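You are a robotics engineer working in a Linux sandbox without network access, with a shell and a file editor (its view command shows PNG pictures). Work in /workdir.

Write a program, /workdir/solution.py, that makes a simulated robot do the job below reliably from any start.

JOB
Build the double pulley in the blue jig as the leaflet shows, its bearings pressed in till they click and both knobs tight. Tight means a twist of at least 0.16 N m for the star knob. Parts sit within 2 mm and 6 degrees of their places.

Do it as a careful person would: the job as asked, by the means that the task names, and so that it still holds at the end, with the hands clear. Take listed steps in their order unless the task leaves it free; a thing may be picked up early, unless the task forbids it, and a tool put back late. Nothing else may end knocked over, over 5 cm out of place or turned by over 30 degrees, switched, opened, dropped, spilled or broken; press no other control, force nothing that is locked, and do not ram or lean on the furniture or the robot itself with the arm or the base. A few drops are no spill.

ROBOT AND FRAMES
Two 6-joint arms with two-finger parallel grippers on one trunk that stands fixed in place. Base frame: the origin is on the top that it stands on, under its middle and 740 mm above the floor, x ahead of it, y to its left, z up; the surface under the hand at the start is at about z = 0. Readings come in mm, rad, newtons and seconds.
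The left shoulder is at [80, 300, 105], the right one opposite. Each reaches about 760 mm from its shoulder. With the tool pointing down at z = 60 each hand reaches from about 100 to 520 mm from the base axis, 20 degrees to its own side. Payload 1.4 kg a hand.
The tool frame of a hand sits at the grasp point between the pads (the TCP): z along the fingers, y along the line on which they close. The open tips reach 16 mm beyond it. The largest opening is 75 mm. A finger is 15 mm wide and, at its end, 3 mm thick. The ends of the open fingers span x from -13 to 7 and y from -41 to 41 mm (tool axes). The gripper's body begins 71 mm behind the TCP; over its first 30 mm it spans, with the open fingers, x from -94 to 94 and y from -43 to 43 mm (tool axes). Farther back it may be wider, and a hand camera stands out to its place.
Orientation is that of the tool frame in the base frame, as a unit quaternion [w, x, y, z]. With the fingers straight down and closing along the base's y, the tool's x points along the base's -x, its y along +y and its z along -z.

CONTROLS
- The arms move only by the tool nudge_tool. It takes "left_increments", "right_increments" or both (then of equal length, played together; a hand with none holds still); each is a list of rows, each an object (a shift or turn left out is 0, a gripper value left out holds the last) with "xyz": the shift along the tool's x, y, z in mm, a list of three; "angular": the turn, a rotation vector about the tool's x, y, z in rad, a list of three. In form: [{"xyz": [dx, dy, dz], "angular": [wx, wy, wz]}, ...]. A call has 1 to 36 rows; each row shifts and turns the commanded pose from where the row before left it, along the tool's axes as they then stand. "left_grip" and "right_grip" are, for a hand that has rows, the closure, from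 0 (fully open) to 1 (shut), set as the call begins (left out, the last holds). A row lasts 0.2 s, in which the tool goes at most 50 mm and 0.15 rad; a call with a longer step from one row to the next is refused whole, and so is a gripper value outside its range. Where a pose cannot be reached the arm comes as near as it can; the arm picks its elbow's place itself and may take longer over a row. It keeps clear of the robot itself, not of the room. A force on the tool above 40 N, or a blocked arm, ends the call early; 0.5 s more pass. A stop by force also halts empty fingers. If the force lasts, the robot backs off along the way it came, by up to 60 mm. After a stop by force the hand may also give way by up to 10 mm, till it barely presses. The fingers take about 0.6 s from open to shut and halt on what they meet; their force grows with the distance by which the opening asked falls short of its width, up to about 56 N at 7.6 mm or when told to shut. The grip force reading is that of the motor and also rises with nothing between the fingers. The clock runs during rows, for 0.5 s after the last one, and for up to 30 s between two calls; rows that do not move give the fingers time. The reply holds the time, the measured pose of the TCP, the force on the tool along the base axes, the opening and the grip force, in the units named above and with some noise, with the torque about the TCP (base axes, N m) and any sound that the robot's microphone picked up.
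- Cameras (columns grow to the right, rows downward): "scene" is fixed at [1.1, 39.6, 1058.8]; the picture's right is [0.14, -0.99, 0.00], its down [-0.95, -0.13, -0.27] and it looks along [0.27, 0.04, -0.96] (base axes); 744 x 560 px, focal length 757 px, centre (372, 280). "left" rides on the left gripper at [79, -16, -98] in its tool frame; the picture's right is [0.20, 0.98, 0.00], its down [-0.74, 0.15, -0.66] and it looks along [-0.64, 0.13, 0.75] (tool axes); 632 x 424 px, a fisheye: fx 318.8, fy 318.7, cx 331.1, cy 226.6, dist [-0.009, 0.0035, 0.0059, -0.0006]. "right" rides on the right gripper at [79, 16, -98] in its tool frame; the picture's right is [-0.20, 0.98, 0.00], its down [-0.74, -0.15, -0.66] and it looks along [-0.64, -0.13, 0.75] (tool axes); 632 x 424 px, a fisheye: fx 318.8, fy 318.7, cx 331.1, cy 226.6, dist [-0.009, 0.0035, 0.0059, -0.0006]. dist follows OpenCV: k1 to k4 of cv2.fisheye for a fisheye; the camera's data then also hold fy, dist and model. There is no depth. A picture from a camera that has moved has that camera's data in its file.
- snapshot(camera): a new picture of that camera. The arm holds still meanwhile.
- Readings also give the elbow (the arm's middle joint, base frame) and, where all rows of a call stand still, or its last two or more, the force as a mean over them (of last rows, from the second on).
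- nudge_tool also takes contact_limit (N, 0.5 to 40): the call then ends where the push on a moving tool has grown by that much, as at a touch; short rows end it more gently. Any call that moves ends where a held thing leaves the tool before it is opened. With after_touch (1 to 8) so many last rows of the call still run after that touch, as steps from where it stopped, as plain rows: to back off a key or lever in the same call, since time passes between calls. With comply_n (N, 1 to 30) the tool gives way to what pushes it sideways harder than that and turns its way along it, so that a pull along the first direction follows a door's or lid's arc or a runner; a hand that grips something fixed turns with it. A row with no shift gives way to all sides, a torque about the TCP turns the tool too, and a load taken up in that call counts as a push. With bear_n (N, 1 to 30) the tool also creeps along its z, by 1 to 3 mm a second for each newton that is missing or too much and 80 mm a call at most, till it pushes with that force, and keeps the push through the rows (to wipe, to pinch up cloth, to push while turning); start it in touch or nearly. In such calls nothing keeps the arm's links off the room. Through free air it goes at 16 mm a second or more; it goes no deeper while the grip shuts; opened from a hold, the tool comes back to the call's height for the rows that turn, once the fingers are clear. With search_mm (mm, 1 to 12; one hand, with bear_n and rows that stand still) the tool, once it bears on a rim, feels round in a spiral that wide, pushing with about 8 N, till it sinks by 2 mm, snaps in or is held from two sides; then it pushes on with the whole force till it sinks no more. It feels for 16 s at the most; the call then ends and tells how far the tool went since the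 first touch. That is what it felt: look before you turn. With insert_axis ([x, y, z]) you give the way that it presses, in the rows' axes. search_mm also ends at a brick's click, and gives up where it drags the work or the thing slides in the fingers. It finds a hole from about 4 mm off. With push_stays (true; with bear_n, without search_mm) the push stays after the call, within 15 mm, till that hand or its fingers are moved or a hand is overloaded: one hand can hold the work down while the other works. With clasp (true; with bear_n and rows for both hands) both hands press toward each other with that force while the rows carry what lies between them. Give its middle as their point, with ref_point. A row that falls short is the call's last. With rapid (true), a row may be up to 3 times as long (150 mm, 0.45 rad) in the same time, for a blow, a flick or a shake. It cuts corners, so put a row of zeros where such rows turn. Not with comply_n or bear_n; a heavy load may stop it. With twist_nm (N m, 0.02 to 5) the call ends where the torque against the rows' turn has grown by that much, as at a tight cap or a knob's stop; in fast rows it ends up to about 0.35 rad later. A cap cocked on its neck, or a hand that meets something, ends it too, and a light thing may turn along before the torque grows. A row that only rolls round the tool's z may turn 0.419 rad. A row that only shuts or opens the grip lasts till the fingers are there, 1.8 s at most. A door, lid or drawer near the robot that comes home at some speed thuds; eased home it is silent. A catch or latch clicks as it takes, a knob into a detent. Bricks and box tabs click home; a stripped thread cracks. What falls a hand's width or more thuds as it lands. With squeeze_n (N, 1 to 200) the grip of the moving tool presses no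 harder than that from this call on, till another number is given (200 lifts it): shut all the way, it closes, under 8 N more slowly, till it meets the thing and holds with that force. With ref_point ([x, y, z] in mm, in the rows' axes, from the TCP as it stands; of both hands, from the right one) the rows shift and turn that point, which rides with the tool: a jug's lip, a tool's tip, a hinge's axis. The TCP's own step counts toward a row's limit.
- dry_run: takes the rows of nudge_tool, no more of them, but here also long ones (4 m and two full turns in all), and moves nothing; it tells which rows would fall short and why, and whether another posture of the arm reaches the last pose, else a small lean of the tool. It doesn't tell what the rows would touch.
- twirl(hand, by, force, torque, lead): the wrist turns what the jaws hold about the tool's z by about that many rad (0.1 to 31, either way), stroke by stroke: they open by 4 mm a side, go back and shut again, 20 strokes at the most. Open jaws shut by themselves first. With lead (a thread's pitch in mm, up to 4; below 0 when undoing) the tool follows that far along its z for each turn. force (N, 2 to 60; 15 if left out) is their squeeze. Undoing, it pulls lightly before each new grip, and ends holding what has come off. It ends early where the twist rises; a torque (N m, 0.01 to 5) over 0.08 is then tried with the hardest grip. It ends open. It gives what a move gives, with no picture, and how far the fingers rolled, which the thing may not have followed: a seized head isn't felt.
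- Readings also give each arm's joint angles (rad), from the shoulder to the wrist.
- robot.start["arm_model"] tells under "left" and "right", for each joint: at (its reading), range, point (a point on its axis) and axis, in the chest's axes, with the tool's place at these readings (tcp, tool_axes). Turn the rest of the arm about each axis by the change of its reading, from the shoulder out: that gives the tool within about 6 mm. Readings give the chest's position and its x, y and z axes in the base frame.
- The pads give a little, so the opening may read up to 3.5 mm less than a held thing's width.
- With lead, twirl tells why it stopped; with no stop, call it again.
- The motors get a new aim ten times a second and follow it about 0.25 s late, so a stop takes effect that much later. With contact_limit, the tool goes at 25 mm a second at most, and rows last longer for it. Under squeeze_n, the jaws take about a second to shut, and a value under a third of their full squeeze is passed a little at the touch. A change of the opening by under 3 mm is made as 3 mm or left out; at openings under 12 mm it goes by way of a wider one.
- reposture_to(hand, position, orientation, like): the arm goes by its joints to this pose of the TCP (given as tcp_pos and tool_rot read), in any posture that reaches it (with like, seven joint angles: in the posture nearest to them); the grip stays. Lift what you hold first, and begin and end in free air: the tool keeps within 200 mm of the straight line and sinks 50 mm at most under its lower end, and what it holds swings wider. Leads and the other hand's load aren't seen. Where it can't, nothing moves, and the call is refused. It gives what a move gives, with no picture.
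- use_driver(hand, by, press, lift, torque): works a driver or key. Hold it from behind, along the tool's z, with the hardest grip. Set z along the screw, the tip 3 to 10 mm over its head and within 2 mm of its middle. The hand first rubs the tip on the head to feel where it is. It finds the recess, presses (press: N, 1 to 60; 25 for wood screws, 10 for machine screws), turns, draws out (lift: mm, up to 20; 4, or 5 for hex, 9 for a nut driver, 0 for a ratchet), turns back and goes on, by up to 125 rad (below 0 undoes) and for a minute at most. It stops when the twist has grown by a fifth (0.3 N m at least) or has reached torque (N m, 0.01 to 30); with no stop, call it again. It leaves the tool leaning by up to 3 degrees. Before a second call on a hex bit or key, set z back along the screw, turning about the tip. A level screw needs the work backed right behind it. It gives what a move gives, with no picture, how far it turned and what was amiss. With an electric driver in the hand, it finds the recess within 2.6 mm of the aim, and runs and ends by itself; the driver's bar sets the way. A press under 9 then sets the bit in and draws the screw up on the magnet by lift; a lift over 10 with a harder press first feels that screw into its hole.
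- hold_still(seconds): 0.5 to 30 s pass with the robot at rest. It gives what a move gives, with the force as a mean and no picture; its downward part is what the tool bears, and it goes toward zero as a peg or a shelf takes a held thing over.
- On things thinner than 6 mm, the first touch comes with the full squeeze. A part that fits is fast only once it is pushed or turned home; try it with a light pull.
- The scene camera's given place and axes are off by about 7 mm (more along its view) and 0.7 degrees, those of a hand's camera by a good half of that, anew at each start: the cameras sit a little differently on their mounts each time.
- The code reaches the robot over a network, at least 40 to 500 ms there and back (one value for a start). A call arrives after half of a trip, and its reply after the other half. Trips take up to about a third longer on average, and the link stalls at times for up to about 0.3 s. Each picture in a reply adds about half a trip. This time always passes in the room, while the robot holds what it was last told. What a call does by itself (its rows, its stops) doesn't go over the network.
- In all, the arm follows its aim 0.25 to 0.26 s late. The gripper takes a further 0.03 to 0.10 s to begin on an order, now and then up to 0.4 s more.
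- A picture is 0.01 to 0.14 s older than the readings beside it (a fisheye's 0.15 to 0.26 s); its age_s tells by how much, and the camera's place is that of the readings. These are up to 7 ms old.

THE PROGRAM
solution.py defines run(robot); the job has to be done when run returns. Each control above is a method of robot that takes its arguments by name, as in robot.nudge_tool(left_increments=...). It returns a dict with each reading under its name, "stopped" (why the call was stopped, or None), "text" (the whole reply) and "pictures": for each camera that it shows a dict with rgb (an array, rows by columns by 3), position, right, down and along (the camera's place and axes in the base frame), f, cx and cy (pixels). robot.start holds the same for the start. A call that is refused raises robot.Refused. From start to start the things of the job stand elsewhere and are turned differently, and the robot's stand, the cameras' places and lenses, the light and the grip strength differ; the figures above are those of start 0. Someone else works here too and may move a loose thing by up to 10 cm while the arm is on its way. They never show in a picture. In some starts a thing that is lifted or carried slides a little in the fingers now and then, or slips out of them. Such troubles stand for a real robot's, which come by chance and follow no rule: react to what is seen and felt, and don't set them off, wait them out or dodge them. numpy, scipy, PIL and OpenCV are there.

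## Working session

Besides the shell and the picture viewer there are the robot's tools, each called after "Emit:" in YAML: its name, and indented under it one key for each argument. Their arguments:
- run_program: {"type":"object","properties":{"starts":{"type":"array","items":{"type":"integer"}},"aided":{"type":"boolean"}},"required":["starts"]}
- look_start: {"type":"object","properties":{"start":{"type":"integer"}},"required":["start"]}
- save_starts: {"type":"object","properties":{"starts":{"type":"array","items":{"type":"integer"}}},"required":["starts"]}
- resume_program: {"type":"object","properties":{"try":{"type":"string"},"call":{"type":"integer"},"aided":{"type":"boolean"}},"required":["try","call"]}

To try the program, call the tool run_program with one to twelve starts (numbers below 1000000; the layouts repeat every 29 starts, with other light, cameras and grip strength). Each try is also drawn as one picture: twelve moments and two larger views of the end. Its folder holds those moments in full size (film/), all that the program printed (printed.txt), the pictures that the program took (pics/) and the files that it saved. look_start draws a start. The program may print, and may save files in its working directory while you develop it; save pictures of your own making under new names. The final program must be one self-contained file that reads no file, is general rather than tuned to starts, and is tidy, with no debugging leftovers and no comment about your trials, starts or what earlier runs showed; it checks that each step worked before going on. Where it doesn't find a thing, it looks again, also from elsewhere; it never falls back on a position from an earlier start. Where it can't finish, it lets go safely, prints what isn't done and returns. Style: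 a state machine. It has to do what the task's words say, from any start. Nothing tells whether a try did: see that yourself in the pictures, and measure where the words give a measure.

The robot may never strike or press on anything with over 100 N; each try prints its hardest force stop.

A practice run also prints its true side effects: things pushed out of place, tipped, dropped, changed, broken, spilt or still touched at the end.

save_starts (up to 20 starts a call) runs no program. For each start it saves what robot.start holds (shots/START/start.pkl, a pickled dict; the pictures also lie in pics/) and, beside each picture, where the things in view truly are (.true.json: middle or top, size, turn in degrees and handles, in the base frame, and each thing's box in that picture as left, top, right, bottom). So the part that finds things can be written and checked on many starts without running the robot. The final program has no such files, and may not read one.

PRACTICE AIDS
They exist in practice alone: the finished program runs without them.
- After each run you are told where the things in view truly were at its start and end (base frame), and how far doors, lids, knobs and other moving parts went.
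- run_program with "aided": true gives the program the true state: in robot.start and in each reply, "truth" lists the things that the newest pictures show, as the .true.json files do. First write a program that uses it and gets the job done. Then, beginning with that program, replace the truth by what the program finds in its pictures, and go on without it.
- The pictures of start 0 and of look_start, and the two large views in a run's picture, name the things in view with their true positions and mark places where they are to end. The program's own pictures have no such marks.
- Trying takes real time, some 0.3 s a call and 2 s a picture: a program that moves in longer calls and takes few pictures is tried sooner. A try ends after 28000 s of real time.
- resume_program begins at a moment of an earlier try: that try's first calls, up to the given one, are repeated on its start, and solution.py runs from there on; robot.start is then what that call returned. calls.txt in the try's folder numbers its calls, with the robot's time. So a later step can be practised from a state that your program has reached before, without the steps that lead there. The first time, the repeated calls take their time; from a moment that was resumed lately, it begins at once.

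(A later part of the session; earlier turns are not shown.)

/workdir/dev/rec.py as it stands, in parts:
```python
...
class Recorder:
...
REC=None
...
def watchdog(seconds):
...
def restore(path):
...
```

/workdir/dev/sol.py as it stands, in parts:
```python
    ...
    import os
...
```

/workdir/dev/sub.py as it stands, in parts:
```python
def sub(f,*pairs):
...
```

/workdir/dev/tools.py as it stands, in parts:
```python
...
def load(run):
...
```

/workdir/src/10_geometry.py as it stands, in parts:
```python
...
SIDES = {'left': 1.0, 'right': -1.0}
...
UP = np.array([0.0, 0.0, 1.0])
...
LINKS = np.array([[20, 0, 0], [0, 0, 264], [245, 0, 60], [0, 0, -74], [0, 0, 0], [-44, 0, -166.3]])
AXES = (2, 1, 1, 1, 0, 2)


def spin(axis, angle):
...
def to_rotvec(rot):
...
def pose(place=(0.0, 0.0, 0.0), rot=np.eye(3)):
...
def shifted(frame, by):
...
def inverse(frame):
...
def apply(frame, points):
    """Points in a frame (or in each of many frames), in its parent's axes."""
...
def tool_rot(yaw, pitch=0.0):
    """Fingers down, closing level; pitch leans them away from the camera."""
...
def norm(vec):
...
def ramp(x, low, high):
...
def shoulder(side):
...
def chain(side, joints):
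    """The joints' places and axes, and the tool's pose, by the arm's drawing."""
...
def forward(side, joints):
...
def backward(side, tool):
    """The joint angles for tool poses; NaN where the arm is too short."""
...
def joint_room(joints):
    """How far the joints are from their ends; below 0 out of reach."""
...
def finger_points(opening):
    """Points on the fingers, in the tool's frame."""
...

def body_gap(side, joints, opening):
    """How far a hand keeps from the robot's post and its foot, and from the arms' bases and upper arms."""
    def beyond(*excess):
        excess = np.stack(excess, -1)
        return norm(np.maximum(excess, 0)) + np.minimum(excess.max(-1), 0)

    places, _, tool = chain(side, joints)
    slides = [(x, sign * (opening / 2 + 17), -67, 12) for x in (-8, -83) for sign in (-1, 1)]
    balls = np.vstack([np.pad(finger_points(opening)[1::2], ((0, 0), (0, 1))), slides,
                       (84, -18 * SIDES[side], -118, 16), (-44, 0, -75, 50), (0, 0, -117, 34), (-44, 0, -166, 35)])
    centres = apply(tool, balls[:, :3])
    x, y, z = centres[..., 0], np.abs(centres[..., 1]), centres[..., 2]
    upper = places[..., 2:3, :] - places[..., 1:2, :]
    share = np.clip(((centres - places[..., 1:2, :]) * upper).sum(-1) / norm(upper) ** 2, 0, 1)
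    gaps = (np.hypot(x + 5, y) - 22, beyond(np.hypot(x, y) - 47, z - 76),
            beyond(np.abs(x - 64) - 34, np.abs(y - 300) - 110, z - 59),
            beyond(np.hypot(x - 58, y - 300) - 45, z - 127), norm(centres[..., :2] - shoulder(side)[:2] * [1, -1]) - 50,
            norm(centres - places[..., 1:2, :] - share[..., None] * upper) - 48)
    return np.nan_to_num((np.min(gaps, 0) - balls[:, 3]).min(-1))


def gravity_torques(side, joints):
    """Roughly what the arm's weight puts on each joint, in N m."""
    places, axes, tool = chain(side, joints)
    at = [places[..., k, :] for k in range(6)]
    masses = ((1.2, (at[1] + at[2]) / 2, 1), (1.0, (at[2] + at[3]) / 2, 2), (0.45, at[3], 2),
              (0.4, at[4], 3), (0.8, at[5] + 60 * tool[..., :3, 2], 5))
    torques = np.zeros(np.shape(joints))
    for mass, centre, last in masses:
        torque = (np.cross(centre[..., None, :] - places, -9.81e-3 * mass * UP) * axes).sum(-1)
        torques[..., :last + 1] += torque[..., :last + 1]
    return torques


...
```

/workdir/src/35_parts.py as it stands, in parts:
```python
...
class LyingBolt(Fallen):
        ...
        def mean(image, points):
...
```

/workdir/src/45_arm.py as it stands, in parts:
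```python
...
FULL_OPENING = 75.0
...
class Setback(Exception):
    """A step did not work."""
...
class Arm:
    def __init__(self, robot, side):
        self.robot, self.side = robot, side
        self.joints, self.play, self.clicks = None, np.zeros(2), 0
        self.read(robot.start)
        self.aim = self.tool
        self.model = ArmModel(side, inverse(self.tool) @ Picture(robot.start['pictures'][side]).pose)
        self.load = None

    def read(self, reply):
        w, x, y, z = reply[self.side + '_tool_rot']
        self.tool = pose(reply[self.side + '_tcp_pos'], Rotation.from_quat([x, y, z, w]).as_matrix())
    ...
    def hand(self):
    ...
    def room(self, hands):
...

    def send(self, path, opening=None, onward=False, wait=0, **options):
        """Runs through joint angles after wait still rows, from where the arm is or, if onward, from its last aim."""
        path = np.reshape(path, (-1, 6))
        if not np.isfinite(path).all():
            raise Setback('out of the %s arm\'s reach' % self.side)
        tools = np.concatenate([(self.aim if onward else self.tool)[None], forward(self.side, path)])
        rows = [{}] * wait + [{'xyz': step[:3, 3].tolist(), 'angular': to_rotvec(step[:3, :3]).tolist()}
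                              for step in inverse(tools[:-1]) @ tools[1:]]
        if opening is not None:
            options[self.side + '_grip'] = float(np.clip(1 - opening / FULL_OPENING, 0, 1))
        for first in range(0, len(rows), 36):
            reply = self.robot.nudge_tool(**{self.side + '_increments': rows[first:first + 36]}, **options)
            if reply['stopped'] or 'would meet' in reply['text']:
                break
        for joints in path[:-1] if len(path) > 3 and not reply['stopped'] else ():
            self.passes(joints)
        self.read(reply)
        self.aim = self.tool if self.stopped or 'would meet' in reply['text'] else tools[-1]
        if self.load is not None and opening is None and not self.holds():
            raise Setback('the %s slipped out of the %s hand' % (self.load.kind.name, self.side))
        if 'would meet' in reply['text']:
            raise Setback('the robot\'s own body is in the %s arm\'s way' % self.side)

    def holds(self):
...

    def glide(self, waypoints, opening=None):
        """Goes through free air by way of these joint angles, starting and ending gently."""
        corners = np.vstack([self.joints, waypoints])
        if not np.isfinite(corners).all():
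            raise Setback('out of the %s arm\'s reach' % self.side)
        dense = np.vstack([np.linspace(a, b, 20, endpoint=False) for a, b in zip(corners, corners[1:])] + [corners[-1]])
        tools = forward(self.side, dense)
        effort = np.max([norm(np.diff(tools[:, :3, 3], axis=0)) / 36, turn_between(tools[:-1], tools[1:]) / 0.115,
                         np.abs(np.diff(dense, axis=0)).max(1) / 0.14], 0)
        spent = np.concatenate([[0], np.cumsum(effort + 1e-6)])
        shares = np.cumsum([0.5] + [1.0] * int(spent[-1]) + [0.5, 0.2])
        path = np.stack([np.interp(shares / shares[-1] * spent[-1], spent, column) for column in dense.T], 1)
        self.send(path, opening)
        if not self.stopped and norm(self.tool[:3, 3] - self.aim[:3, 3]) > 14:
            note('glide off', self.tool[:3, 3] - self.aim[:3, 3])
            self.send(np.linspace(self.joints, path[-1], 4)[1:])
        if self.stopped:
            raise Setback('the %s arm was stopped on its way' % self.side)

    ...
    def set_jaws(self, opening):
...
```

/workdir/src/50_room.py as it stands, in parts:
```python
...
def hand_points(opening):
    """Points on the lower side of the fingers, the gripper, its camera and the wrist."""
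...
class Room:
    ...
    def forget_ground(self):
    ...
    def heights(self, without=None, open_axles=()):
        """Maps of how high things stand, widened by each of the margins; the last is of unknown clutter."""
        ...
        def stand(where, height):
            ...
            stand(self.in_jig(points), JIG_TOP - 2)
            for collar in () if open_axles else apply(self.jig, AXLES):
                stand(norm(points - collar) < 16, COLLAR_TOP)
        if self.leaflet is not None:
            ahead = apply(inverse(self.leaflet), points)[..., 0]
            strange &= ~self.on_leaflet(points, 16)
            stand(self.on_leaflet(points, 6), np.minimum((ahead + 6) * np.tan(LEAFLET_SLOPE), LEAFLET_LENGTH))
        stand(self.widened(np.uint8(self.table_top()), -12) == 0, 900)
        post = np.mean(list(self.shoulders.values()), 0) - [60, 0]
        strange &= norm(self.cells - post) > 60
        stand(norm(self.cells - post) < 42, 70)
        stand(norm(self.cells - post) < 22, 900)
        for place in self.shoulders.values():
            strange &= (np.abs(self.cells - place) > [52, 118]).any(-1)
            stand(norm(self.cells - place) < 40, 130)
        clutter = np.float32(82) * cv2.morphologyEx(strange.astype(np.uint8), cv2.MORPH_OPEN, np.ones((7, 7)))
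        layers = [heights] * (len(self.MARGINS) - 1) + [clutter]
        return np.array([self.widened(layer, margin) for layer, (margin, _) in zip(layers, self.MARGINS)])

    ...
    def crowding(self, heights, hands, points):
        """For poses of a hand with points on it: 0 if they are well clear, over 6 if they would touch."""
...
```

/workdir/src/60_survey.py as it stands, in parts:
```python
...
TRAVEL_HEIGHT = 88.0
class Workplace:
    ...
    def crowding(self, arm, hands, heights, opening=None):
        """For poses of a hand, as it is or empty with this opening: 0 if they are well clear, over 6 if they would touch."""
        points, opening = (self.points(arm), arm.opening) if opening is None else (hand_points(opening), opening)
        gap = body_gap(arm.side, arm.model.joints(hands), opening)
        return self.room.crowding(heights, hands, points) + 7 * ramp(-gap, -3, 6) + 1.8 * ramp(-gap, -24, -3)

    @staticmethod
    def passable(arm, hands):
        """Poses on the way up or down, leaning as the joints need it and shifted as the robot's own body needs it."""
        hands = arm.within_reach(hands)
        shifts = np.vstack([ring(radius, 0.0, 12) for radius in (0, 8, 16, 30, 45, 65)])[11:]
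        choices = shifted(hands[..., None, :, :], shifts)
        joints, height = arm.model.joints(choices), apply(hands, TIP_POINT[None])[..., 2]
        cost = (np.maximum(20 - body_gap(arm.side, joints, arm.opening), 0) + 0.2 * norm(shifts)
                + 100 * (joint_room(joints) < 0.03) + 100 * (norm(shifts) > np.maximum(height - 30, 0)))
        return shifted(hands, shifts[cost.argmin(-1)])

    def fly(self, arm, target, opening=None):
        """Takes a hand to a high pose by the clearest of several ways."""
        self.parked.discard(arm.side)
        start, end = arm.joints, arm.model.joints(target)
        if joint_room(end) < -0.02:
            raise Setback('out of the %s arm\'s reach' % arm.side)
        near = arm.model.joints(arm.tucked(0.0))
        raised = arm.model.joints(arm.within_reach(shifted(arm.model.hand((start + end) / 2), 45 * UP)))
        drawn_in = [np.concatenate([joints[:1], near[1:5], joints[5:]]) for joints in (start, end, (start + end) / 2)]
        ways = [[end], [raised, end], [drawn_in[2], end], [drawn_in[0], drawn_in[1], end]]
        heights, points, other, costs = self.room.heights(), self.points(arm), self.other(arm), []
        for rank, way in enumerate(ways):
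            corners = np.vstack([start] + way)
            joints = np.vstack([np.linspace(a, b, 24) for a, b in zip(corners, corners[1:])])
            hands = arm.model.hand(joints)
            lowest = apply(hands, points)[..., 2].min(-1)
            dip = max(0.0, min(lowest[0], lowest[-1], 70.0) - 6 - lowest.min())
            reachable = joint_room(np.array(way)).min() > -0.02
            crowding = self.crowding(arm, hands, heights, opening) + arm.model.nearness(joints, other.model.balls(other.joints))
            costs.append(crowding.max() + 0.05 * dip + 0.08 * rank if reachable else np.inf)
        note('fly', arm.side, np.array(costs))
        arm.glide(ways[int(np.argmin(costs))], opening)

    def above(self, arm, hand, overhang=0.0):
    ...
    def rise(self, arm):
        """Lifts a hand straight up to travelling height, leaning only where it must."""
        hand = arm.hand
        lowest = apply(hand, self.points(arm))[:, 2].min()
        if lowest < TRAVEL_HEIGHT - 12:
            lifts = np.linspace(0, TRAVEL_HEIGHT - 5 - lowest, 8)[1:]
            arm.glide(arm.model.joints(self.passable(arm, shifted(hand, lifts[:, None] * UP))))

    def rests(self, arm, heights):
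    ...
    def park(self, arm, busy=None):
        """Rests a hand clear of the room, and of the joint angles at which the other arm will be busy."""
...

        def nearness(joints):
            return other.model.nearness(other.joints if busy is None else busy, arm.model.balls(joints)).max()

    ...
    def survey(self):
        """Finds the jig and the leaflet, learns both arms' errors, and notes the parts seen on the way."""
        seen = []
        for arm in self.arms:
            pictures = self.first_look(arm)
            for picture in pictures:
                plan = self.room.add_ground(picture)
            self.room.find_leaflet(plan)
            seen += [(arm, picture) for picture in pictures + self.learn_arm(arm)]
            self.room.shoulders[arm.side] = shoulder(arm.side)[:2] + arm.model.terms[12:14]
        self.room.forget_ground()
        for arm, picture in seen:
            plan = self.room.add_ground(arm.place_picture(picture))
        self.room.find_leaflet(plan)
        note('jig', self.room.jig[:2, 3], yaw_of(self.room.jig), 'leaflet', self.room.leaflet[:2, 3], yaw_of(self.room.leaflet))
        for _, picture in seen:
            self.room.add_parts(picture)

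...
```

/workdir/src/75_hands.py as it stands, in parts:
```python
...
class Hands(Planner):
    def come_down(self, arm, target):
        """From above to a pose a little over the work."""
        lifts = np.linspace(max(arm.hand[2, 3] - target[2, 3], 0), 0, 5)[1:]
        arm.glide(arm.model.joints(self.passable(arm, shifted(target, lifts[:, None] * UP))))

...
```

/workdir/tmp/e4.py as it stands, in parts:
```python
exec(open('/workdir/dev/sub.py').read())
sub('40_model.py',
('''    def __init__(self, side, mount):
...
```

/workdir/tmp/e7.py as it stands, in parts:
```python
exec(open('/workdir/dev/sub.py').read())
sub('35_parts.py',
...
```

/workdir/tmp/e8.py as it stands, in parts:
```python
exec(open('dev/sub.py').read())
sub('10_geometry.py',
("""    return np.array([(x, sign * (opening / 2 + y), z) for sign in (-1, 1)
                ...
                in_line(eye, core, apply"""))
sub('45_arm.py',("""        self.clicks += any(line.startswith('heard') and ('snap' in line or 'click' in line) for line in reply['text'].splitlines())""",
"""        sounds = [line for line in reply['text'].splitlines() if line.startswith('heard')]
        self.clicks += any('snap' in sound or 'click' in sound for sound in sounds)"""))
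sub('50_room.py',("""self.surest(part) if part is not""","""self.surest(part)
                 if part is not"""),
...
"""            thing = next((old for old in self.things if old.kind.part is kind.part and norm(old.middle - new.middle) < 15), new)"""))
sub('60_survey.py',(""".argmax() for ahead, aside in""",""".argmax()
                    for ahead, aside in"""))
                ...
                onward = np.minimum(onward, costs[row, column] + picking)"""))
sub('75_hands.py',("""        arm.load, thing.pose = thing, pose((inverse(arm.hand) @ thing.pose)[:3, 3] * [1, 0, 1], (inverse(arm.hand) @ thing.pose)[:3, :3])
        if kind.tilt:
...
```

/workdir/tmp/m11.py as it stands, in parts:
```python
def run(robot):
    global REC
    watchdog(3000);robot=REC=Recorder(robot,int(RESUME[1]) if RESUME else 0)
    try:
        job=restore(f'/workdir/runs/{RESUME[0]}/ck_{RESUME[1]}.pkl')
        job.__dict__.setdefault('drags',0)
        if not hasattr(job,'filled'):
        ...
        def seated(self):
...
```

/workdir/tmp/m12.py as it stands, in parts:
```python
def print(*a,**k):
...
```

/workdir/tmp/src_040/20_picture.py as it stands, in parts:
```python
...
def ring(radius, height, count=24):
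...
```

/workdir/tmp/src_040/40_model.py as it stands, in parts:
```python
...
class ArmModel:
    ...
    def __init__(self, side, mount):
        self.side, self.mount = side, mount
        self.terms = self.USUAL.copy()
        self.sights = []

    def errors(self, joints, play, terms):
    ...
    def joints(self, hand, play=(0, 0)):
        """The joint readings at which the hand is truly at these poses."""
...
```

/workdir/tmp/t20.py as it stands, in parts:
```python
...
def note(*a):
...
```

```bash
cd /workdir; cat > tmp/e9.py <<'EOF'
exec(open('/workdir/dev/sub.py').read())
s=open('/workdir/src/10_geometry.py').read()
old=s[s.index('def body_gap'):s.index('def gravity_torques')]
new='''def body_gap(side, joints, opening):
    """How far a hand and its wrist keep from the robot's post, which leans back, and from the arms' bases and upper arms."""
    def beyond(*excess):
        excess = np.stack(excess, -1)
        return norm(np.maximum(excess, 0)) + np.minimum(excess.max(-1), 0)

    places, axes, tool = chain(side, joints)
    slides = [(x, sign * (opening / 2 + 13), -64, 17) for x in (-6, -79) for sign in (-1, 1)]
    balls = np.vstack([np.pad(finger_points(opening)[1::2], ((0, 0), (0, 1))), slides,
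                       (84, -18 * SIDES[side], -120, 15), (-53, 0, -86, 44), (-7, 0, -117, 25), (-44, 0, -166, 33)])
    centres = np.concatenate([apply(tool, balls[:, :3]), places[..., 3:4, :], places[..., 4:5, :] + 72 * axes[..., 4:5, :]], -2)
    x, y, z = centres[..., 0], np.abs(centres[..., 1]), centres[..., 2]
    upper = places[..., 2:3, :] - places[..., 1:2, :]
    share = np.clip(((centres - places[..., 1:2, :]) * upper).sum(-1) / norm(upper) ** 2, 0, 1)
    gaps = (np.hypot(x - 49 + 0.41 * np.maximum(z, 67), y) - 20, beyond(np.hypot(x, y) - 50, z - 58),
            beyond(np.abs(x - 62) - 36, np.abs(y - 300) - 108, z - 59),
            beyond(np.hypot(x - 58, y - 300) - 45, z - 130), norm(centres[..., :2] - shoulder(side)[:2] * [1, -1]) - 50,
            norm(centres - places[..., 1:2, :] - share[..., None] * upper) - 49)
    return np.nan_to_num((np.min(gaps, 0) - np.append(balls[:, 3], (35, 31))).min(-1))


'''
sub('10_geometry.py',(old,new))
sub('45_arm.py',
("""        self.load = None

    def read""","""        self.load = None
        self.barred = np.zeros((0, 6))

    def read"""),
("""    def send(self, path""","""    def rows(self, start, path):
        \"\"\"The steps that take the tool from a pose through these joint angles.\"\"\"
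        if not np.isfinite(path).all():
            raise Setback('out of the %s arm\\'s reach' % self.side)
        tools = np.concatenate([start[None], forward(self.side, path)])
        return [{'xyz': step[:3, 3].tolist(), 'angular': to_rotvec(step[:3, :3]).tolist()}
                for step in inverse(tools[:-1]) @ tools[1:]]

    def send(self, path"""),
("""        path = np.reshape(path, (-1, 6))
        if not np.isfinite(path).all():
            raise Setback('out of the %s arm\\'s reach' % self.side)
        tools = np.concatenate([(self.aim if onward else self.tool)[None], forward(self.side, path)])
        rows = [{}] * wait + [{'xyz': step[:3, 3].tolist(), 'angular': to_rotvec(step[:3, :3]).tolist()}
                              for step in inverse(tools[:-1]) @ tools[1:]]
""","""        path, start = np.reshape(path, (-1, 6)), self.aim if onward else self.tool
        rows, end = [{}] * wait + self.rows(start, path), forward(self.side, path[-1]) if len(path) else start
"""),
("in reply['text'] else tools[-1]","in reply['text'] else end"),
("""        if 'would meet' in reply['text']:
            raise Setback('the robot\\'s own body is in the %s arm\\'s way' % self.side)
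""","""        if 'would meet the other arm' in reply['text']:
            raise Setback('the other arm is in the %s arm\\'s way' % self.side)
        if 'would meet' in reply['text']:
            self.bar(self.joints)

    def bar(self, joints):
        \"\"\"Notes a posture that the robot's own body does not allow.\"\"\"
        self.barred = np.vstack([self.barred, joints])
        raise Setback('the robot\\'s own body is in the %s arm\\'s way' % self.side)

    def tightness(self, joints, opening):
        \"\"\"For joint angles: 0 if the hand keeps well clear of the robot's body and of barred postures, over 6 if not at all.\"\"\"
        gap = body_gap(self.side, joints, opening)
        unlike = np.nan_to_num(np.abs((joints[..., None, :] - self.barred) * [1.5, 1, 1, 1, 1, 0.5]).max(-1))
        return 7 * ramp(-gap, -3, 6) + 1.8 * ramp(-gap, -24, -3) + 2 * ramp(-unlike, -0.5, -0.1).sum(-1)
"""),
("""    def glide(self, waypoints, opening=None):
        \"\"\"Goes through free air by way of these joint angles, starting and ending gently.\"\"\"
""","""    def paced(self, waypoints):
        \"\"\"The joint angles, row by row, on a way through waypoints that starts and ends gently.\"\"\"
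"""),
("""        path = np.stack([np.interp(shares / shares[-1] * spent[-1], spent, column) for column in dense.T], 1)
        self.send(path, opening)
""","""        return np.stack([np.interp(shares / shares[-1] * spent[-1], spent, column) for column in dense.T], 1)

    def allowed(self, path):
        \"\"\"Whether a path keeps off the robot's own body; where it comes near, the robot is asked.\"\"\"
        if body_gap(self.side, path, self.opening).min() > 30 and not self.tightness(path, self.opening).any():
            return True
        rows = self.rows(self.tool, path[np.linspace(0, len(path) - 1, min(len(path), 36)).round().astype(int)])
        return 'would meet' not in self.robot.dry_run(**{self.side + '_increments': rows})['text']

    def glide(self, ways, opening=None):
        \"\"\"Goes through free air by the first of these ways, each a list of joint angles, that is allowed.\"\"\"
        path = next(filter(self.allowed, map(self.paced, ways)), None)
        if path is None:
            self.bar(ways[0][-1])
        self.send(path, opening)
"""))
sub('60_survey.py',
("""        gap = body_gap(arm.side, arm.model.joints(hands), opening)
        return self.room.crowding(heights, hands, points) + 7 * ramp(-gap, -3, 6) + 1.8 * ramp(-gap, -24, -3)
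""","""        return self.room.crowding(heights, hands, points) + arm.tightness(arm.model.joints(hands), opening)
"""),
("""        ways = [[end], [raised, end], [drawn_in[2], end], [drawn_in[0], drawn_in[1], end]]
""","""        swung = [np.append(np.clip(joints[0], -1, 1), joints[1:]) for joints in (start, end)]
        ways = [[end], [raised, end], [drawn_in[2], end], [drawn_in[0], drawn_in[1], end], [*swung, end],
                [swung[0], drawn_in[2], swung[1], end]]
"""),
("""            costs.append(crowding.max() + 0.05 * dip + 0.08 * rank if reachable else np.inf)
        note('fly', arm.side, np.array(costs))
        arm.glide(ways[int(np.argmin(costs))], opening)
""","""            at_ends = np.maximum(np.minimum.accumulate(crowding), np.minimum.accumulate(crowding[::-1])[::-1])
            costs.append((crowding.max() + (crowding - at_ends).max()) / 2 + 0.05 * dip + 0.08 * rank if reachable else np.inf)
        note('fly', arm.side, np.array(costs))
        arm.glide([ways[k] for k in np.argsort(costs) if costs[k] < min(costs) + 3], opening)
"""),
("""        \"\"\"Lifts a hand straight up to travelling height, leaning only where it must.\"\"\"""","""        \"\"\"Lifts a hand straight up to travelling height, leaning and swerving only where it must.\"\"\""""),
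("""            lifts = np.linspace(0, TRAVEL_HEIGHT - 5 - lowest, 8)[1:]
            arm.glide(arm.model.joints(self.passable(arm, shifted(hand, lifts[:, None] * UP))))
""","""            shares = np.linspace(0, 1, 8)[1:, None]
            hands = self.passable(arm, shifted(hand, shares * (TRAVEL_HEIGHT - 5 - lowest) * UP))
            swerves = arm.model.joints(shifted(hands, shares * ring(40, 0.0, 8)[:, None]))
            swerves = sorted(swerves[joint_room(swerves).min(-1) > 0], key=lambda way: arm.tightness(way, arm.opening).sum())
            arm.glide([arm.model.joints(hands), *swerves])
"""))
sub('75_hands.py',("arm.glide(arm.model.joints(self.passable(arm, shifted(target, lifts[:, None] * UP))))","arm.glide([arm.model.joints(self.passable(arm, shifted(target, lifts[:, None] * UP)))])"))
sub('50_room.py',("""        stand(norm(self.cells - post) < 42, 70)
        stand(norm(self.cells - post) < 22, 900)
""","""        stand(norm(self.cells - post) < 42, 60)
        stand(norm(self.cells - post) < 22, 110)
"""))
EOF
python3 tmp/e9.py; grep -n "glide" src/*.py; sed -n 1,115p src/77_knob.py
```

```text
src/45_arm.py:130:    def glide(self, ways, opening=None):
src/45_arm.py:137:            note('glide off', self.tool[:3, 3] - self.aim[:3, 3])
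src/60_survey.py:64:        arm.glide([ways[k] for k in np.argsort(costs) if costs[k] < min(costs) + 3], opening)
src/60_survey.py:80:            arm.glide([arm.model.joints(hands), *swerves])
src/75_hands.py:9:        arm.glide([arm.model.joints(self.passable(arm, shifted(target, lifts[:, None] * UP)))])
# ----------------------------------------------------------------------------
# Screwing a knob on.
# ----------------------------------------------------------------------------

class Winder:
    """A hand that turns a knob on its bolt. Turns count clockwise from where the wrist's roll ends."""

    THREAD_PITCH = 1.5
    TIGHT_TWIST = 0.4
    REGRIP_OPENING = 52.0

    def __init__(self, hands, arm, seat):
        """Brings the held knob over its bolt."""
        self.hands, self.arm, self.seat = hands, arm, seat
        joints = arm.model.joints(hands.room.jig @ seat.pose(BOLT_TOP) @ turned(YAWS) @ inverse(arm.load.pose))
        self.first = YAWS[np.where(joint_room(joints) > 0.06, joints[:, 5], -np.inf).argmax()]
        self.axle = hands.bring_over(arm, seat, self.first) @ seat.pose(0) @ turned(self.first)
        self.grip = inverse(arm.load.pose)
        turns = np.arange(0, STROKE + 0.01, YAWS[1])
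        able = np.cumprod(arm.room(self.hand_at(BOLT_TOP + 0 * turns, turns)) > 0.03).sum()
        self.stroke = np.floor((able - 0.5) * YAWS[1] / KNOB.period) * KNOB.period
        if self.stroke <= 0:
            raise Setback('the wrist cannot turn the ' + seat.name)
        self.level, self.turn, self.drag = BOLT_TOP, 0.0, []
        self.to_go = self.last_seen = BOLT_TOP - seat.level

    def hand_at(self, level, turn):
        return self.axle @ pose(np.asarray(level)[..., None] * UP, spin(2, -turn)) @ self.grip

    def swing(self, end, step, opening=None, **options):
        """Turns the hand about the axle; forward, it follows the thread."""
        arm, start = self.arm, self.turn
        turns = np.linspace(start, end, max(int(np.ceil(abs(end - start) / step)), 1) + 1)[1:]
        lead = self.THREAD_PITCH / (2 * np.pi) * (end > start)
        path = arm.model.joints(self.hand_at(self.level - lead * (turns - start), turns), (0, np.sign(start - end)))
        arm.send(path, opening, True, 0 if opening is None else 3, rapid=step > 0.12, **options)
        if arm.stopped:
            end = wrap(-yaw_of(inverse(self.axle) @ arm.hand @ inverse(self.grip)) - self.stroke / 2) + self.stroke / 2
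        self.turn, self.level, self.to_go = end, self.level - lead * (end - start), self.to_go - lead * (end - start)

    def set_on(self):
        """Sets the knob on the bolt's end."""
        arm = self.arm
        arm.move(self.hand_at(BOLT_TOP + 3.5, 0), 0.7, 1.5, tries=6)
        align_note(arm, self.seat, self.axle @ inverse(self.seat.pose(0)), BOLT_TOP + 3.5, arm.miss(self.hand_at(BOLT_TOP + 3.5, 0)))
        arm.sink(self.hand_at(BOLT_TOP - 9, 0))
        note('knob down', arm.miss(self.hand_at(BOLT_TOP, 0)), arm.force, arm.lag())
        self.level = BOLT_TOP + arm.miss(self.hand_at(BOLT_TOP, 0))[2]

    def catch_thread(self):
        """Turns the knob by a stroke under a light push."""
        arm = self.arm
        self.level -= 4
        self.swing(self.stroke, 0.16, twist_nm=0.3)
        self.level += arm.lag()
        arm.push(self.hand_at(self.level, self.turn))
        arm.load = None
        note('knob started', np.degrees([self.stroke, self.turn]), self.level, arm.force, truths(KNOB.name, near=apply(arm.hand, TIP_POINT)))

    def take_hold(self, seen):
        """Comes back to the knob, which has been seen at this pose from its seat, and grips it."""
        arm, hands = self.arm, self.hands
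        self.to_go = self.last_seen = np.clip(seen[2, 3], 0, BOLT_TOP - self.seat.level)
        self.level, self.turn = self.seat.level + self.to_go, (self.first - yaw_of(seen)) % KNOB.period
        hands.go_over(arm, hands.above(arm, self.hand_at(self.level + 20, self.turn), 10), self.REGRIP_OPENING)
        hands.come_down(arm, self.hand_at(self.level + 20, self.turn))
        self.axle = hands.see_jig(arm.look()) @ self.seat.pose(0) @ turned(self.first)
        arm.move(self.hand_at(self.level, self.turn), 1.0, 1.5)
        arm.set_jaws(0)

    def go_back(self):
        """Lets the knob go and turns back by whole lobes."""
        self.swing(self.turn - np.floor(self.turn / KNOB.period + 0.03) * KNOB.period, 0.38, self.REGRIP_OPENING)

    def check_progress(self):
        """Now and then, looks whether the knob has gone down by as much as it has been turned."""
        if self.to_go < -3:
            raise Setback('the %s does not get tight' % self.seat.name)
        if self.last_seen - self.to_go > 4:
            seen, self.last_seen = self.hands.see_on_axle(self.arm, self.seat), self.to_go
            if seen is not None and seen[2, 3] > self.to_go + 3:
                raise Setback('the %s does not go down its thread' % self.seat.name)

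    def wind(self):
        """Turns the knob by a stroke, slowly when near its seat; True if the twist rose."""
        arm, near = self.arm, self.to_go < 2.2
        self.swing(self.stroke, 0.11 if near else 0.24, 0.0, twist_nm=0.15 if near else 0.25)
        note('stroke', np.degrees(self.turn), self.to_go, arm.miss(self.hand_at(self.level, self.turn)), arm.torque, arm.force, arm.opening, bool(arm.stopped))
        if abs(arm.opening - KNOB.width) > 4:
            raise Setback('the %s is not between the fingers' % self.seat.name)
        if not arm.stopped and not near:
            self.drag.append(arm.torque[2])
        return bool(arm.stopped) or self.twist() > 0.15

    def twist(self):
        """The twist on the knob, beyond the drag of the joints."""
        return self.arm.torque[2] - np.median(self.drag or [0.1])

    def tighten(self):
        """Turns on in small steps; True once the knob is tight."""
        if self.turn > self.stroke - 0.4:
            self.arm.push(self.arm.hand)
            self.swing(self.turn - KNOB.period, 0.38, self.REGRIP_OPENING)
            self.arm.set_jaws(0)
        for step in range(16):
            self.swing(self.turn + 0.045, 0.11)
            note('  more', np.degrees(self.turn), self.arm.torque, self.twist())
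            if self.twist() > self.TIGHT_TWIST:
                self.arm.push(self.arm.hand)
                return True
            if self.turn > self.stroke or (step >= 4 and self.twist() < 0.1):
                break
        return False
```

```bash
cd /workdir; cat > tmp/e9.py <<'EOF'
exec(open('/workdir/dev/sub.py').read())
sub('50_room.py',("""        post = np.mean(list(self.shoulders.values()), 0) - [60, 0]
        strange &= norm(self.cells - post) > 60
        stand(norm(self.cells - post) < 42, 60)
        stand(norm(self.cells - post) < 22, 110)
""","""        from_post = self.cells - np.mean(list(self.shoulders.values()), 0) + [60, 0]
        strange &= norm(from_post) > 60
        stand(norm(from_post) < 42, 60)
        stand((from_post[..., 0] < 24) & (np.abs(from_post[..., 1]) < 22), (60 - from_post[..., 0]) / POST_LEAN)
"""))
sub('10_geometry.py',("x - 49 + 0.41 * np","x - 49 + POST_LEAN * np"),("AXES = (2, 1, 1, 1, 0, 2)\n","AXES = (2, 1, 1, 1, 0, 2)\nPOST_LEAN = 0.41\n"))
sub('45_arm.py',("if body_gap(self.side, path, self.opening).min() > 30 and not self.tightness(path, self.opening).any():","if not self.tightness(path, FULL_OPENING).any():"))
sub('60_survey.py',("""        note('fly', arm.side, np.array(costs))
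""","""        note('fly', arm.side, np.array(costs))
        if opening is not None and arm.tightness(end, FULL_OPENING):
            arm.set_jaws(opening)
"""))
EOF
python3 tmp/e9.py
cat > tmp/m13.py <<'EOF'
def run(robot):
    global REC
    import pickle
    watchdog(600)
    st=pickle.load(open('/workdir/shots/0/start.pkl','rb'));robot.start['pictures']=dict(st['pictures'])
    robot=REC=Recorder(robot,0)
    try:
        h=Hands(robot);h.room.overview[:]=True
        a=h.arms[0];print(a.joints,body_gap('left',a.joints,a.opening))
        h.rise(a);h.park(a);print(a.joints)
    except BaseException: print(_tb.format_exc()[-600:],flush=True)
    print(open('notes.txt').read()[:2500])
EOF
python3 build.py tmp/m13.py
```

```text
(no output)
```

Emit:
resume_program:
  try: "040_start321"
  call: 487

```text
start 321: the program ran to its end; ended at 729 s after 3 calls; force stops 0; side effects: none; picture: runs/043_start321/film.png
truly, at the start (base frame, mm): side plate middle [550.0, 380.0, 18.0], turned -123.0 degrees; side plate middle [626.0, 331.0, 18.0], turned -123.0 degrees; axle bolt middle [654.0, 243.0, 26.0], turned 13.0 degrees; flanged bush middle [702.0, 450.0, 5.0], turned -138.0 degrees; pulley wheel middle [241.0, 178.0, 8.0], turned 21.0 degrees; spacer middle [503.0, 134.0, 4.0], turned 52.0 degrees; washer middle [126.0, -91.0, 17.0], turned -133.0 degrees; axle bolt middle [399.0, 459.0, 26.0], turned -154.0 degrees; flanged bush middle [414.0, 298.0, 5.0], turned -27.0 degrees; pulley wheel middle [250.0, -16.0, 8.0], turned -107.0 degrees; spacer middle [69.0, -36.0, 4.0], turned 35.0 degrees; washer middle [164.0, -127.0, 17.0], turned -133.0 degrees; ball bearing middle [354.0, -20.0, 5.0], turned 173.0 degrees; star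 knob middle [534.0, 203.0, 11.0], turned -22.0 degrees; ball bearing middle [50.0, 100.0, 5.0], turned -180.0 degrees; star knob middle [481.0, 87.0, 11.0], turned 27.0 degrees
truly, at the end (base frame, mm): side plate middle [391.0, 139.0, 18.0], turned -135.0 degrees; side plate middle [626.0, 331.0, 18.0], turned -123.0 degrees; axle bolt middle [363.0, 111.0, 36.0], turned -14.0 degrees; pulley wheel middle [363.0, 111.0, 30.0], turned 43.0 degrees; spacer middle [419.0, 167.0, 43.0], turned 51.0 degrees; washer middle [126.0, -91.0, 17.0], turned -133.0 degrees; axle bolt middle [419.0, 167.0, 36.0], turned -135.0 degrees; pulley wheel middle [419.0, 167.0, 30.0], turned -95.0 degrees; spacer middle [33.0, -45.0, 4.0], turned -16.0 degrees; washer middle [164.0, -127.0, 17.0], turned -133.0 degrees; ball bearing middle [419.0, 167.0, 34.0], turned 172.0 degrees; star knob middle [534.0, 203.0, 11.0], turned -22.0 degrees; ball bearing middle [363.0, 111.0, 34.0], turned -175.0 degrees; star knob middle [481.0, 87.0, 11.0], turned 27.0 degrees; enamel mug middle [186.0, -405.0, 40.0], turned 5.0 degrees; insulating tape middle [313.0, -419.0, 10.0], turned -135.0 degrees
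[-1.62144149  0.49319525 -0.29180455 -0.28549144  0.05719336  0.83607722] 1.8732449653760952
[ 0.2903809  -0.03901365  0.15494429 -0.12187035 -0.00086016  0.00275223]
[0 723s 0] fly left [11.04 16.56 17.32 21.98 12.57 12.65]
[1 723s 1]   robot: dry_run left hand would fall short: row 1, 2, 3, 4, 5, 6, 7, 8, 9, 10, 11, 12, 13, 14, 15, 16, 17, 18, 19, 20 (row 1: the arm would meet the robot's body; short by 15.0 mm and 0.017 rad; another posture of the arm reaches the last pose)
[2 723s 1]   robot: dry_run every row is in reach
```

Emit:
resume_program:
  try: "040_start315"
  call: 78

```text
start 315: the program ran to its end; ended at 149 s after 2 calls; force stops 0; side effects: pulley bolt is still touched; picture: runs/044_start315/film.png
truly, at the start (base frame, mm): side plate middle [243.0, 347.0, 18.0], turned -99.0 degrees; side plate middle [331.0, 333.0, 18.0], turned -99.0 degrees; axle bolt middle [334.0, 114.0, 26.0], turned -161.0 degrees; flanged bush middle [249.0, 129.0, 5.0], turned 43.0 degrees; pulley wheel middle [37.0, -135.0, 8.0], turned 158.0 degrees; spacer middle [214.0, -243.0, 4.0], turned 165.0 degrees; washer middle [262.0, -387.0, 17.0], turned -97.0 degrees; axle bolt middle [404.0, 116.0, 26.0], turned 64.0 degrees; flanged bush middle [163.0, 88.0, 5.0], turned 91.0 degrees; pulley wheel middle [128.0, -163.0, 8.0], turned 109.0 degrees; spacer middle [155.0, -444.0, 4.0], turned -67.0 degrees; washer middle [313.0, -393.0, 17.0], turned -97.0 degrees; ball bearing middle [424.0, -111.0, 5.0], turned 144.0 degrees; star knob middle [384.0, -25.0, 11.0], turned -96.0 degrees; ball bearing middle [367.0, -291.0, 5.0], turned 26.0 degrees; star knob middle [288.0, -171.0, 11.0], turned -23.0 degrees
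truly, at the end (base frame, mm): side plate middle [243.0, 347.0, 18.0], turned -99.0 degrees; side plate middle [331.0, 333.0, 18.0], turned -99.0 degrees; axle bolt middle [287.0, 370.0, 159.0], turned -156.0 degrees; flanged bush middle [249.0, 129.0, 5.0], turned 43.0 degrees; pulley wheel middle [37.0, -135.0, 8.0], turned 158.0 degrees; spacer middle [214.0, -243.0, 4.0], turned 165.0 degrees; washer middle [262.0, -387.0, 17.0], turned -97.0 degrees; axle bolt middle [404.0, 115.0, 26.0], turned 64.0 degrees; flanged bush middle [163.0, 88.0, 5.0], turned 91.0 degrees; pulley wheel middle [128.0, -163.0, 8.0], turned 109.0 degrees; spacer middle [155.0, -444.0, 4.0], turned -67.0 degrees; washer middle [313.0, -393.0, 17.0], turned -97.0 degrees; ball bearing middle [424.0, -111.0, 5.0], turned 144.0 degrees; star knob middle [384.0, -25.0, 11.0], turned -96.0 degrees; ball bearing middle [367.0, -291.0, 5.0], turned 26.0 degrees; star knob middle [288.0, -171.0, 11.0], turned -23.0 degrees
[-1.76029406 -0.14036614  0.59717615 -0.45771932  0.39630736 -1.48964933] 1.0428263495728345
[ 0.30578906 -0.04603409  0.15685516 -0.11674703 -0.00092757 -0.00474394]
[0 142s 0] fly left [ 7.36 12.84 12.93 22.04 13.49 13.57]
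[1 142s 1]   robot: dry_run every row is in reach
```

```bash
cd /workdir; cat > tmp/t21.py <<'EOF'
exec(open('/workdir/dev/sol.py').read())
st=pickle.load(open('/workdir/shots/0/start.pkl','rb'))
h=Hands(SimpleNamespace(start=st));h.room.overview[:]=True;a=h.arms[0];a.opening=9.
q=np.array([-1.76,-0.14,0.597,-0.458,0.396,-1.49]);q2=q.copy();q2[0]=-1
J=np.linspace(q,q2,16);H=a.model.hand(J);hs=h.room.heights()
np.set_printoptions(precision=1,suppress=True,linewidth=200)
print(body_gap('left',J,9.));print(a.tightness(J,9.));print(h.room.crowding(hs,H,hand_points(9.)))
EOF
python3 tmp/t21.py
```

```text
[  1.1  16.   31.2  44.1  54.6  65.8  77.6  85.9  94.9 104.7 106.  106.4 107.2 108.5 110.3 112.6]
[3.3 0.7 0.  0.  0.  0.  0.  0.  0.  0.  0.  0.  0.  0.  0.  0. ]
[11.4 19.4  7.4  0.4  0.4  0.4  0.   0.   0.   0.   0.   0.   0.   0.   0.   0. ]
```

```bash
cd /workdir; cat > tmp/t21.py <<'EOF'
exec(open('/workdir/dev/sol.py').read())
import glob,os
np.set_printoptions(precision=1,suppress=True,linewidth=200)
for d in sorted(glob.glob('/workdir/runs/038_*')):
    cks=sorted(int(f[3:-4]) for f in os.listdir(d) if f.startswith('ck_'))
    job=restore(f'{d}/ck_{cks[0]}.pkl');S=job.room.shoulders;v=S['left']-S['right'];ang=np.arctan2(-v[0],v[1]);o=[]
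    for a in job.hands.arms:
        q=backward(a.side,pose((90,40*SIDES[a.side],30),tool_rot(0.)));t=q+a.model.errors(q,(0,0),a.model.terms);t[0]-=ang
        o.append(forward(a.side,t)[:3,3]-forward(a.side,q)[:3,3]);o.append(chain(a.side,t)[0][4]-chain(a.side,q)[0][4])
    print(d[-3:],norm(v).round(1),np.degrees(ang).round(1),*o)
EOF
python3 tmp/t21.py
```

```text
302 604.5 -0.8 [-7.   1.1  1.3] [-4.7 -1.3  0.7] [ -0.3 -16.9   1.4] [ 6.9 -5.3 -1.1]
303 601.1 -0.6 [ 1.5 -6.9 -0.8] [-3.4 -3.6  0.4] [ 1.2  3.8 -1. ] [ 1.3  1.  -1. ]
304 603.1 0.5 [ 0.  -0.2  0.1] [-1.3 -1.3  0.5] [-3.9  1.3 -0.8] [ 2.8 -1.8 -2.8]
305 596.6 0.8 [ 1.2 -9.8  2.1] [-3.8 -7.2  3.4] [ 7.1 -3.9 -2.1] [ 1.6 -2.4 -0.8]
307 599.7 1.1 [-0.7 20.8 -1.6] [-1.3  5.3 -2.1] [ -5.7 -17.3  -0. ] [-1.3 -2.7 -1.9]
308 596.2 2.8 [ 0.1 19.9 -1.7] [ 5.2  6.4 -3.7] [-6.  -2.7 -2.3] [-8.1  1.1 -1.7]
309 606.1 -0.3 [-6.3 -9.3  1.3] [ 0.4 -3.9 -0.7] [ 0.5 -2.  -0.4] [ 6.6 -2.2 -2.2]
310 602.5 2.9 [ -0.1 -12.1   0.8] [ 0.1 -5.5  0.6] [ 3.   9.2 -0.7] [ 3.2  3.  -0.8]
311 602.8 -2.1 [-2.  -6.9  0.4] [-5.1 -4.   1.2] [ 2.5 -5.5 -2.1] [ 4.3 -3.6 -2.6]
312 596.1 -1.9 [15.8 -5.7  0.2] [14.4 -0.7  0.5] [ 2.9 31.1 -0.1] [-8.4 13.7  1.6]
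313 602.3 1.5 [-7.8 -3.   0.7] [-4.2 -2.3 -0.3] [ -0.1 -17.   -2.7] [ 6.9 -8.3 -4.9]
314 609.6 -2.1 [-10.8   9.4  -2.9] [-6.3  2.6 -4.3] [ -1.7 -18.6   1.9] [-2.6 -0.6  1.2]
```

```bash
cd /workdir; cat > tmp/e9.py <<'EOF'
exec(open('/workdir/dev/sub.py').read())
sub('50_room.py',("""        from_post = self.cells - np.mean(list(self.shoulders.values()), 0) + [60, 0]
        strange &= norm(from_post) > 60
        stand(norm(from_post) < 42, 60)
        stand((from_post[..., 0] < 24) & (np.abs(from_post[..., 1]) < 22), (60 - from_post[..., 0]) / POST_LEAN)
""","""        post = np.mean(list(self.shoulders.values()), 0) - [60, 0]
        strange &= norm(self.cells - post) > 60
        stand(norm(self.cells - post) < 42, 55)
"""))
sub('10_geometry.py',("x - 49 + POST_LEAN * np","x - 49 + 0.41 * np"),("POST_LEAN = 0.41\n",""))
sub('40_model.py',("""        self.terms = self.USUAL.copy()
""","""        self.terms, self.base_yaw = self.USUAL.copy(), 0.0
"""),("""    def nearness(""","""    def gap(self, joints, opening):
        \"\"\"How far the hand keeps from the robot's body, both as the robot reckons it and truly.\"\"\"
        true = joints + self.errors(joints, (0, 0), self.terms) - self.base_yaw * np.eye(6)[0]
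        return np.minimum(body_gap(self.side, joints, opening), body_gap(self.side, true, opening) + 4)

    def nearness("""))
sub('45_arm.py',("gap = body_gap(self.side, joints, opening)","gap = self.model.gap(joints, opening)"))
sub('60_survey.py',("body_gap(arm.side, joints, arm.opening)","arm.model.gap(joints, arm.opening)"),
("""        self.room.forget_ground()
""","""        across = self.room.shoulders['left'] - self.room.shoulders['right']
        for arm in self.arms:
            arm.model.base_yaw = np.arctan2(-across[0], across[1])
        self.room.forget_ground()
"""))
EOF
python3 tmp/e9.py; sed -i "s/        job.__dict__.setdefault('drags',0)/        job.__dict__.setdefault('drags',0);[(a.__dict__.setdefault('barred',np.zeros((0,6))),a.model.__dict__.setdefault('base_yaw',0.)) for a in job.hands.arms]/" tmp/m11.py; python3 build.py tmp/m6.py
```

```text
(no output)
```

Emit:
run_program:
  starts: [315,321]
  aided: true

```text
start 315: the program ran to its end; ended at 863 s after 602 calls; force stops 0; side effects: none; picture: runs/045_start315/film.png
truly, at the start (base frame, mm): side plate middle [243.0, 347.0, 18.0], turned -99.0 degrees; side plate middle [331.0, 333.0, 18.0], turned -99.0 degrees; axle bolt middle [334.0, 114.0, 26.0], turned -161.0 degrees; flanged bush middle [249.0, 129.0, 5.0], turned 43.0 degrees; pulley wheel middle [37.0, -135.0, 8.0], turned 158.0 degrees; spacer middle [214.0, -243.0, 4.0], turned 165.0 degrees; washer middle [262.0, -387.0, 17.0], turned -97.0 degrees; axle bolt middle [404.0, 116.0, 26.0], turned 64.0 degrees; flanged bush middle [163.0, 88.0, 5.0], turned 91.0 degrees; pulley wheel middle [128.0, -163.0, 8.0], turned 109.0 degrees; spacer middle [155.0, -444.0, 4.0], turned -67.0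 degrees; washer middle [313.0, -393.0, 17.0], turned -97.0 degrees; ball bearing middle [424.0, -111.0, 5.0], turned 144.0 degrees; star knob middle [384.0, -25.0, 11.0], turned -96.0 degrees; ball bearing middle [367.0, -291.0, 5.0], turned 26.0 degrees; star knob middle [288.0, -171.0, 11.0], turned -23.0 degrees
truly, at the end (base frame, mm): side plate middle [278.0, -25.0, 48.0], turned -90.0 degrees; side plate middle [278.0, -25.0, 18.0], turned -90.0 degrees; pulley wheel middle [278.0, 15.0, 30.0], turned -115.0 degrees; washer middle [278.0, 15.0, 51.0], turned -147.0 degrees; axle bolt middle [278.0, -65.0, 36.0], turned 23.0 degrees; pulley wheel middle [278.0, -65.0, 30.0], turned 88.0 degrees; washer middle [278.0, -65.0, 51.0], turned -93.0 degrees; star knob middle [277.0, 16.0, 64.0], turned 133.0 degrees; star knob middle [279.0, -66.0, 63.0], turned -62.0 degrees; plate rest middle [287.0, 340.0, 8.0], turned -99.0 degrees; washer pegs middle [287.0, -390.0, 10.0], turned -97.0 degrees; hex key middle [498.0, -385.0, 3.0], turned -115.0 degrees; pencil middle [488.0, 495.0, 4.0], turned -75.0 degrees; tape measure middle [588.0, -355.0, 33.0], turned -70.0 degrees; enamel mug middle [518.0, -555.0, 40.0], turned 50.0 degrees; notebook middle [558.0, 325.0, 7.0], turned -84.0 degrees
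Done.

start 321: the program ran to its end; ended at 974 s after 645 calls; force stops 0; side effects: none; picture: runs/045_start321/film.png
truly, at the start (base frame, mm): side plate middle [550.0, 380.0, 18.0], turned -123.0 degrees; side plate middle [626.0, 331.0, 18.0], turned -123.0 degrees; axle bolt middle [654.0, 243.0, 26.0], turned 13.0 degrees; flanged bush middle [702.0, 450.0, 5.0], turned -138.0 degrees; pulley wheel middle [241.0, 178.0, 8.0], turned 21.0 degrees; spacer middle [503.0, 134.0, 4.0], turned 52.0 degrees; washer middle [126.0, -91.0, 17.0], turned -133.0 degrees; axle bolt middle [399.0, 459.0, 26.0], turned -154.0 degrees; flanged bush middle [414.0, 298.0, 5.0], turned -27.0 degrees; pulley wheel middle [250.0, -16.0, 8.0], turned -107.0 degrees; spacer middle [69.0, -36.0, 4.0], turned 35.0 degrees; washer middle [164.0, -127.0, 17.0], turned -133.0 degrees; ball bearing middle [354.0, -20.0, 5.0], turned 173.0 degrees; star knob middle [534.0, 203.0, 11.0], turned -22.0 degrees; ball bearing middle [50.0, 100.0, 5.0], turned -180.0 degrees; star knob middle [481.0, 87.0, 11.0], turned 27.0 degrees
truly, at the end (base frame, mm): side plate middle [391.0, 139.0, 18.0], turned -134.0 degrees; side plate middle [391.0, 139.0, 48.0], turned -135.0 degrees; axle bolt middle [363.0, 111.0, 36.0], turned -22.0 degrees; pulley wheel middle [363.0, 111.0, 30.0], turned 57.0 degrees; washer middle [363.0, 111.0, 51.0], turned -114.0 degrees; pulley wheel middle [419.0, 167.0, 30.0], turned -101.0 degrees; washer middle [419.0, 167.0, 51.0], turned -136.0 degrees; star knob middle [362.0, 111.0, 64.0], turned -178.0 degrees; star knob middle [419.0, 169.0, 64.0], turned 87.0 degrees; enamel mug middle [186.0, -405.0, 40.0], turned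 5.0 degrees; hex key middle [292.0, -271.0, 3.0], turned -160.0 degrees; tape measure middle [377.0, -313.0, 33.0], turned -115.0 degrees; insulating tape middle [313.0, -419.0, 10.0], turned -135.0 degrees; washer pegs middle [145.0, -109.0, 10.0], turned -133.0 degrees; plate rest middle [588.0, 355.0, 8.0], turned -123.0 degrees; pulley leaflet middle [595.0, -79.0, 133.0], turned -127.0 degrees
Setback: the right arm was stopped on its way
Setback: the flanged bush does not show under the hand
Done.
```

```bash
cd /workdir; grep -E "DO |SETBACK|robot:" runs/045_start321/notes.txt | grep -v "heard\|twist\|torque" | cut -c1-220; grep -c dry_run runs/045_start315/notes.txt
```

```text
[50 98s 104]   robot: nudge_tool the right forearm leant on something, up to 20 N | stopped in row 19 (right hand): the arm was blocked
[50 98s 104] SETBACK the right arm was stopped on its way 
[56 108s 116] DO axle bolt on the left left 0.0 False [379.65 461.06] 0.0 pitch 0.0
[80 142s 152] DO axle bolt on the right left 2.12 False [641.58 252.71] 0.0 pitch 0.6
[105 174s 189] DO side plate left 0.65 False [532.97 386.65] 0.0 pitch 0.3
[137 215s 245] DO flanged bush on the left left 0.0 False [399.6  300.01] 0.0 pitch 0.0
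[141 223s 252] SETBACK the flanged bush does not show under the hand 
[144 227s 257] DO flanged bush on the left left 0.0 False [400.26 300.24] 0.0 pitch 0.0
[146 232s 262] DO flanged bush on the left left 0.0 False [462.71 337.89] 0.0 pitch 0.0
[177 270s 314] DO flanged bush on the right left 3.73 False [683.4 461.8] 0.0 pitch 0.8
[211 315s 383] DO pulley wheel on the left left 0.0 False [248.11 -19.74] 0.0 pitch 0.0
[245 357s 441] DO pulley wheel on the right left 0.0 False [231.19 175.11] 0.0 pitch 0.0
[279 398s 508] DO ball bearing on the left left 0.0 False [351.35 -20.64] 0.0 pitch 0.0
[325 453s 592] DO ball bearing on the right left 0.03 False [42.27 89.6 ] 0.0 pitch 0.0
[328 457s 596]   robot: dry_run every row is in reach
[338 467s 605]   robot: dry_run every row is in reach
[340 470s 607]   robot: dry_run every row is in reach
[372 508s 686] DO spacer on the left left 0.1 False [492.89 140.95] 0.0 pitch 0.0
[402 544s 738] DO spacer on the right left 1.31 False [ 68.14 -46.93] 0.0 pitch 0.0
[404 546s 740]   robot: dry_run every row is in reach
[407 550s 745]   robot: dry_run every row is in reach
[416 559s 753]   robot: dry_run every row is in reach
[434 582s 795] DO side plate left 2.45 False [611.08 339.76] 0.0 pitch 0.7
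[462 618s 864] DO washer on the left left 0.0 False [ 167.   -134.99] 0.0 pitch 0.0
[488 652s 945] DO washer on the right left 0.0 False [ 127.84 -100.9 ] 0.0 pitch 0.0
[517 688s 1035] DO star knob on the left left 0.14 False [473.67  90.61] 0.0 pitch 0.0
[579 832s 1814] DO star knob on the right left 0.34 False [523.3  208.94] 0.0 pitch 0.0
2
```

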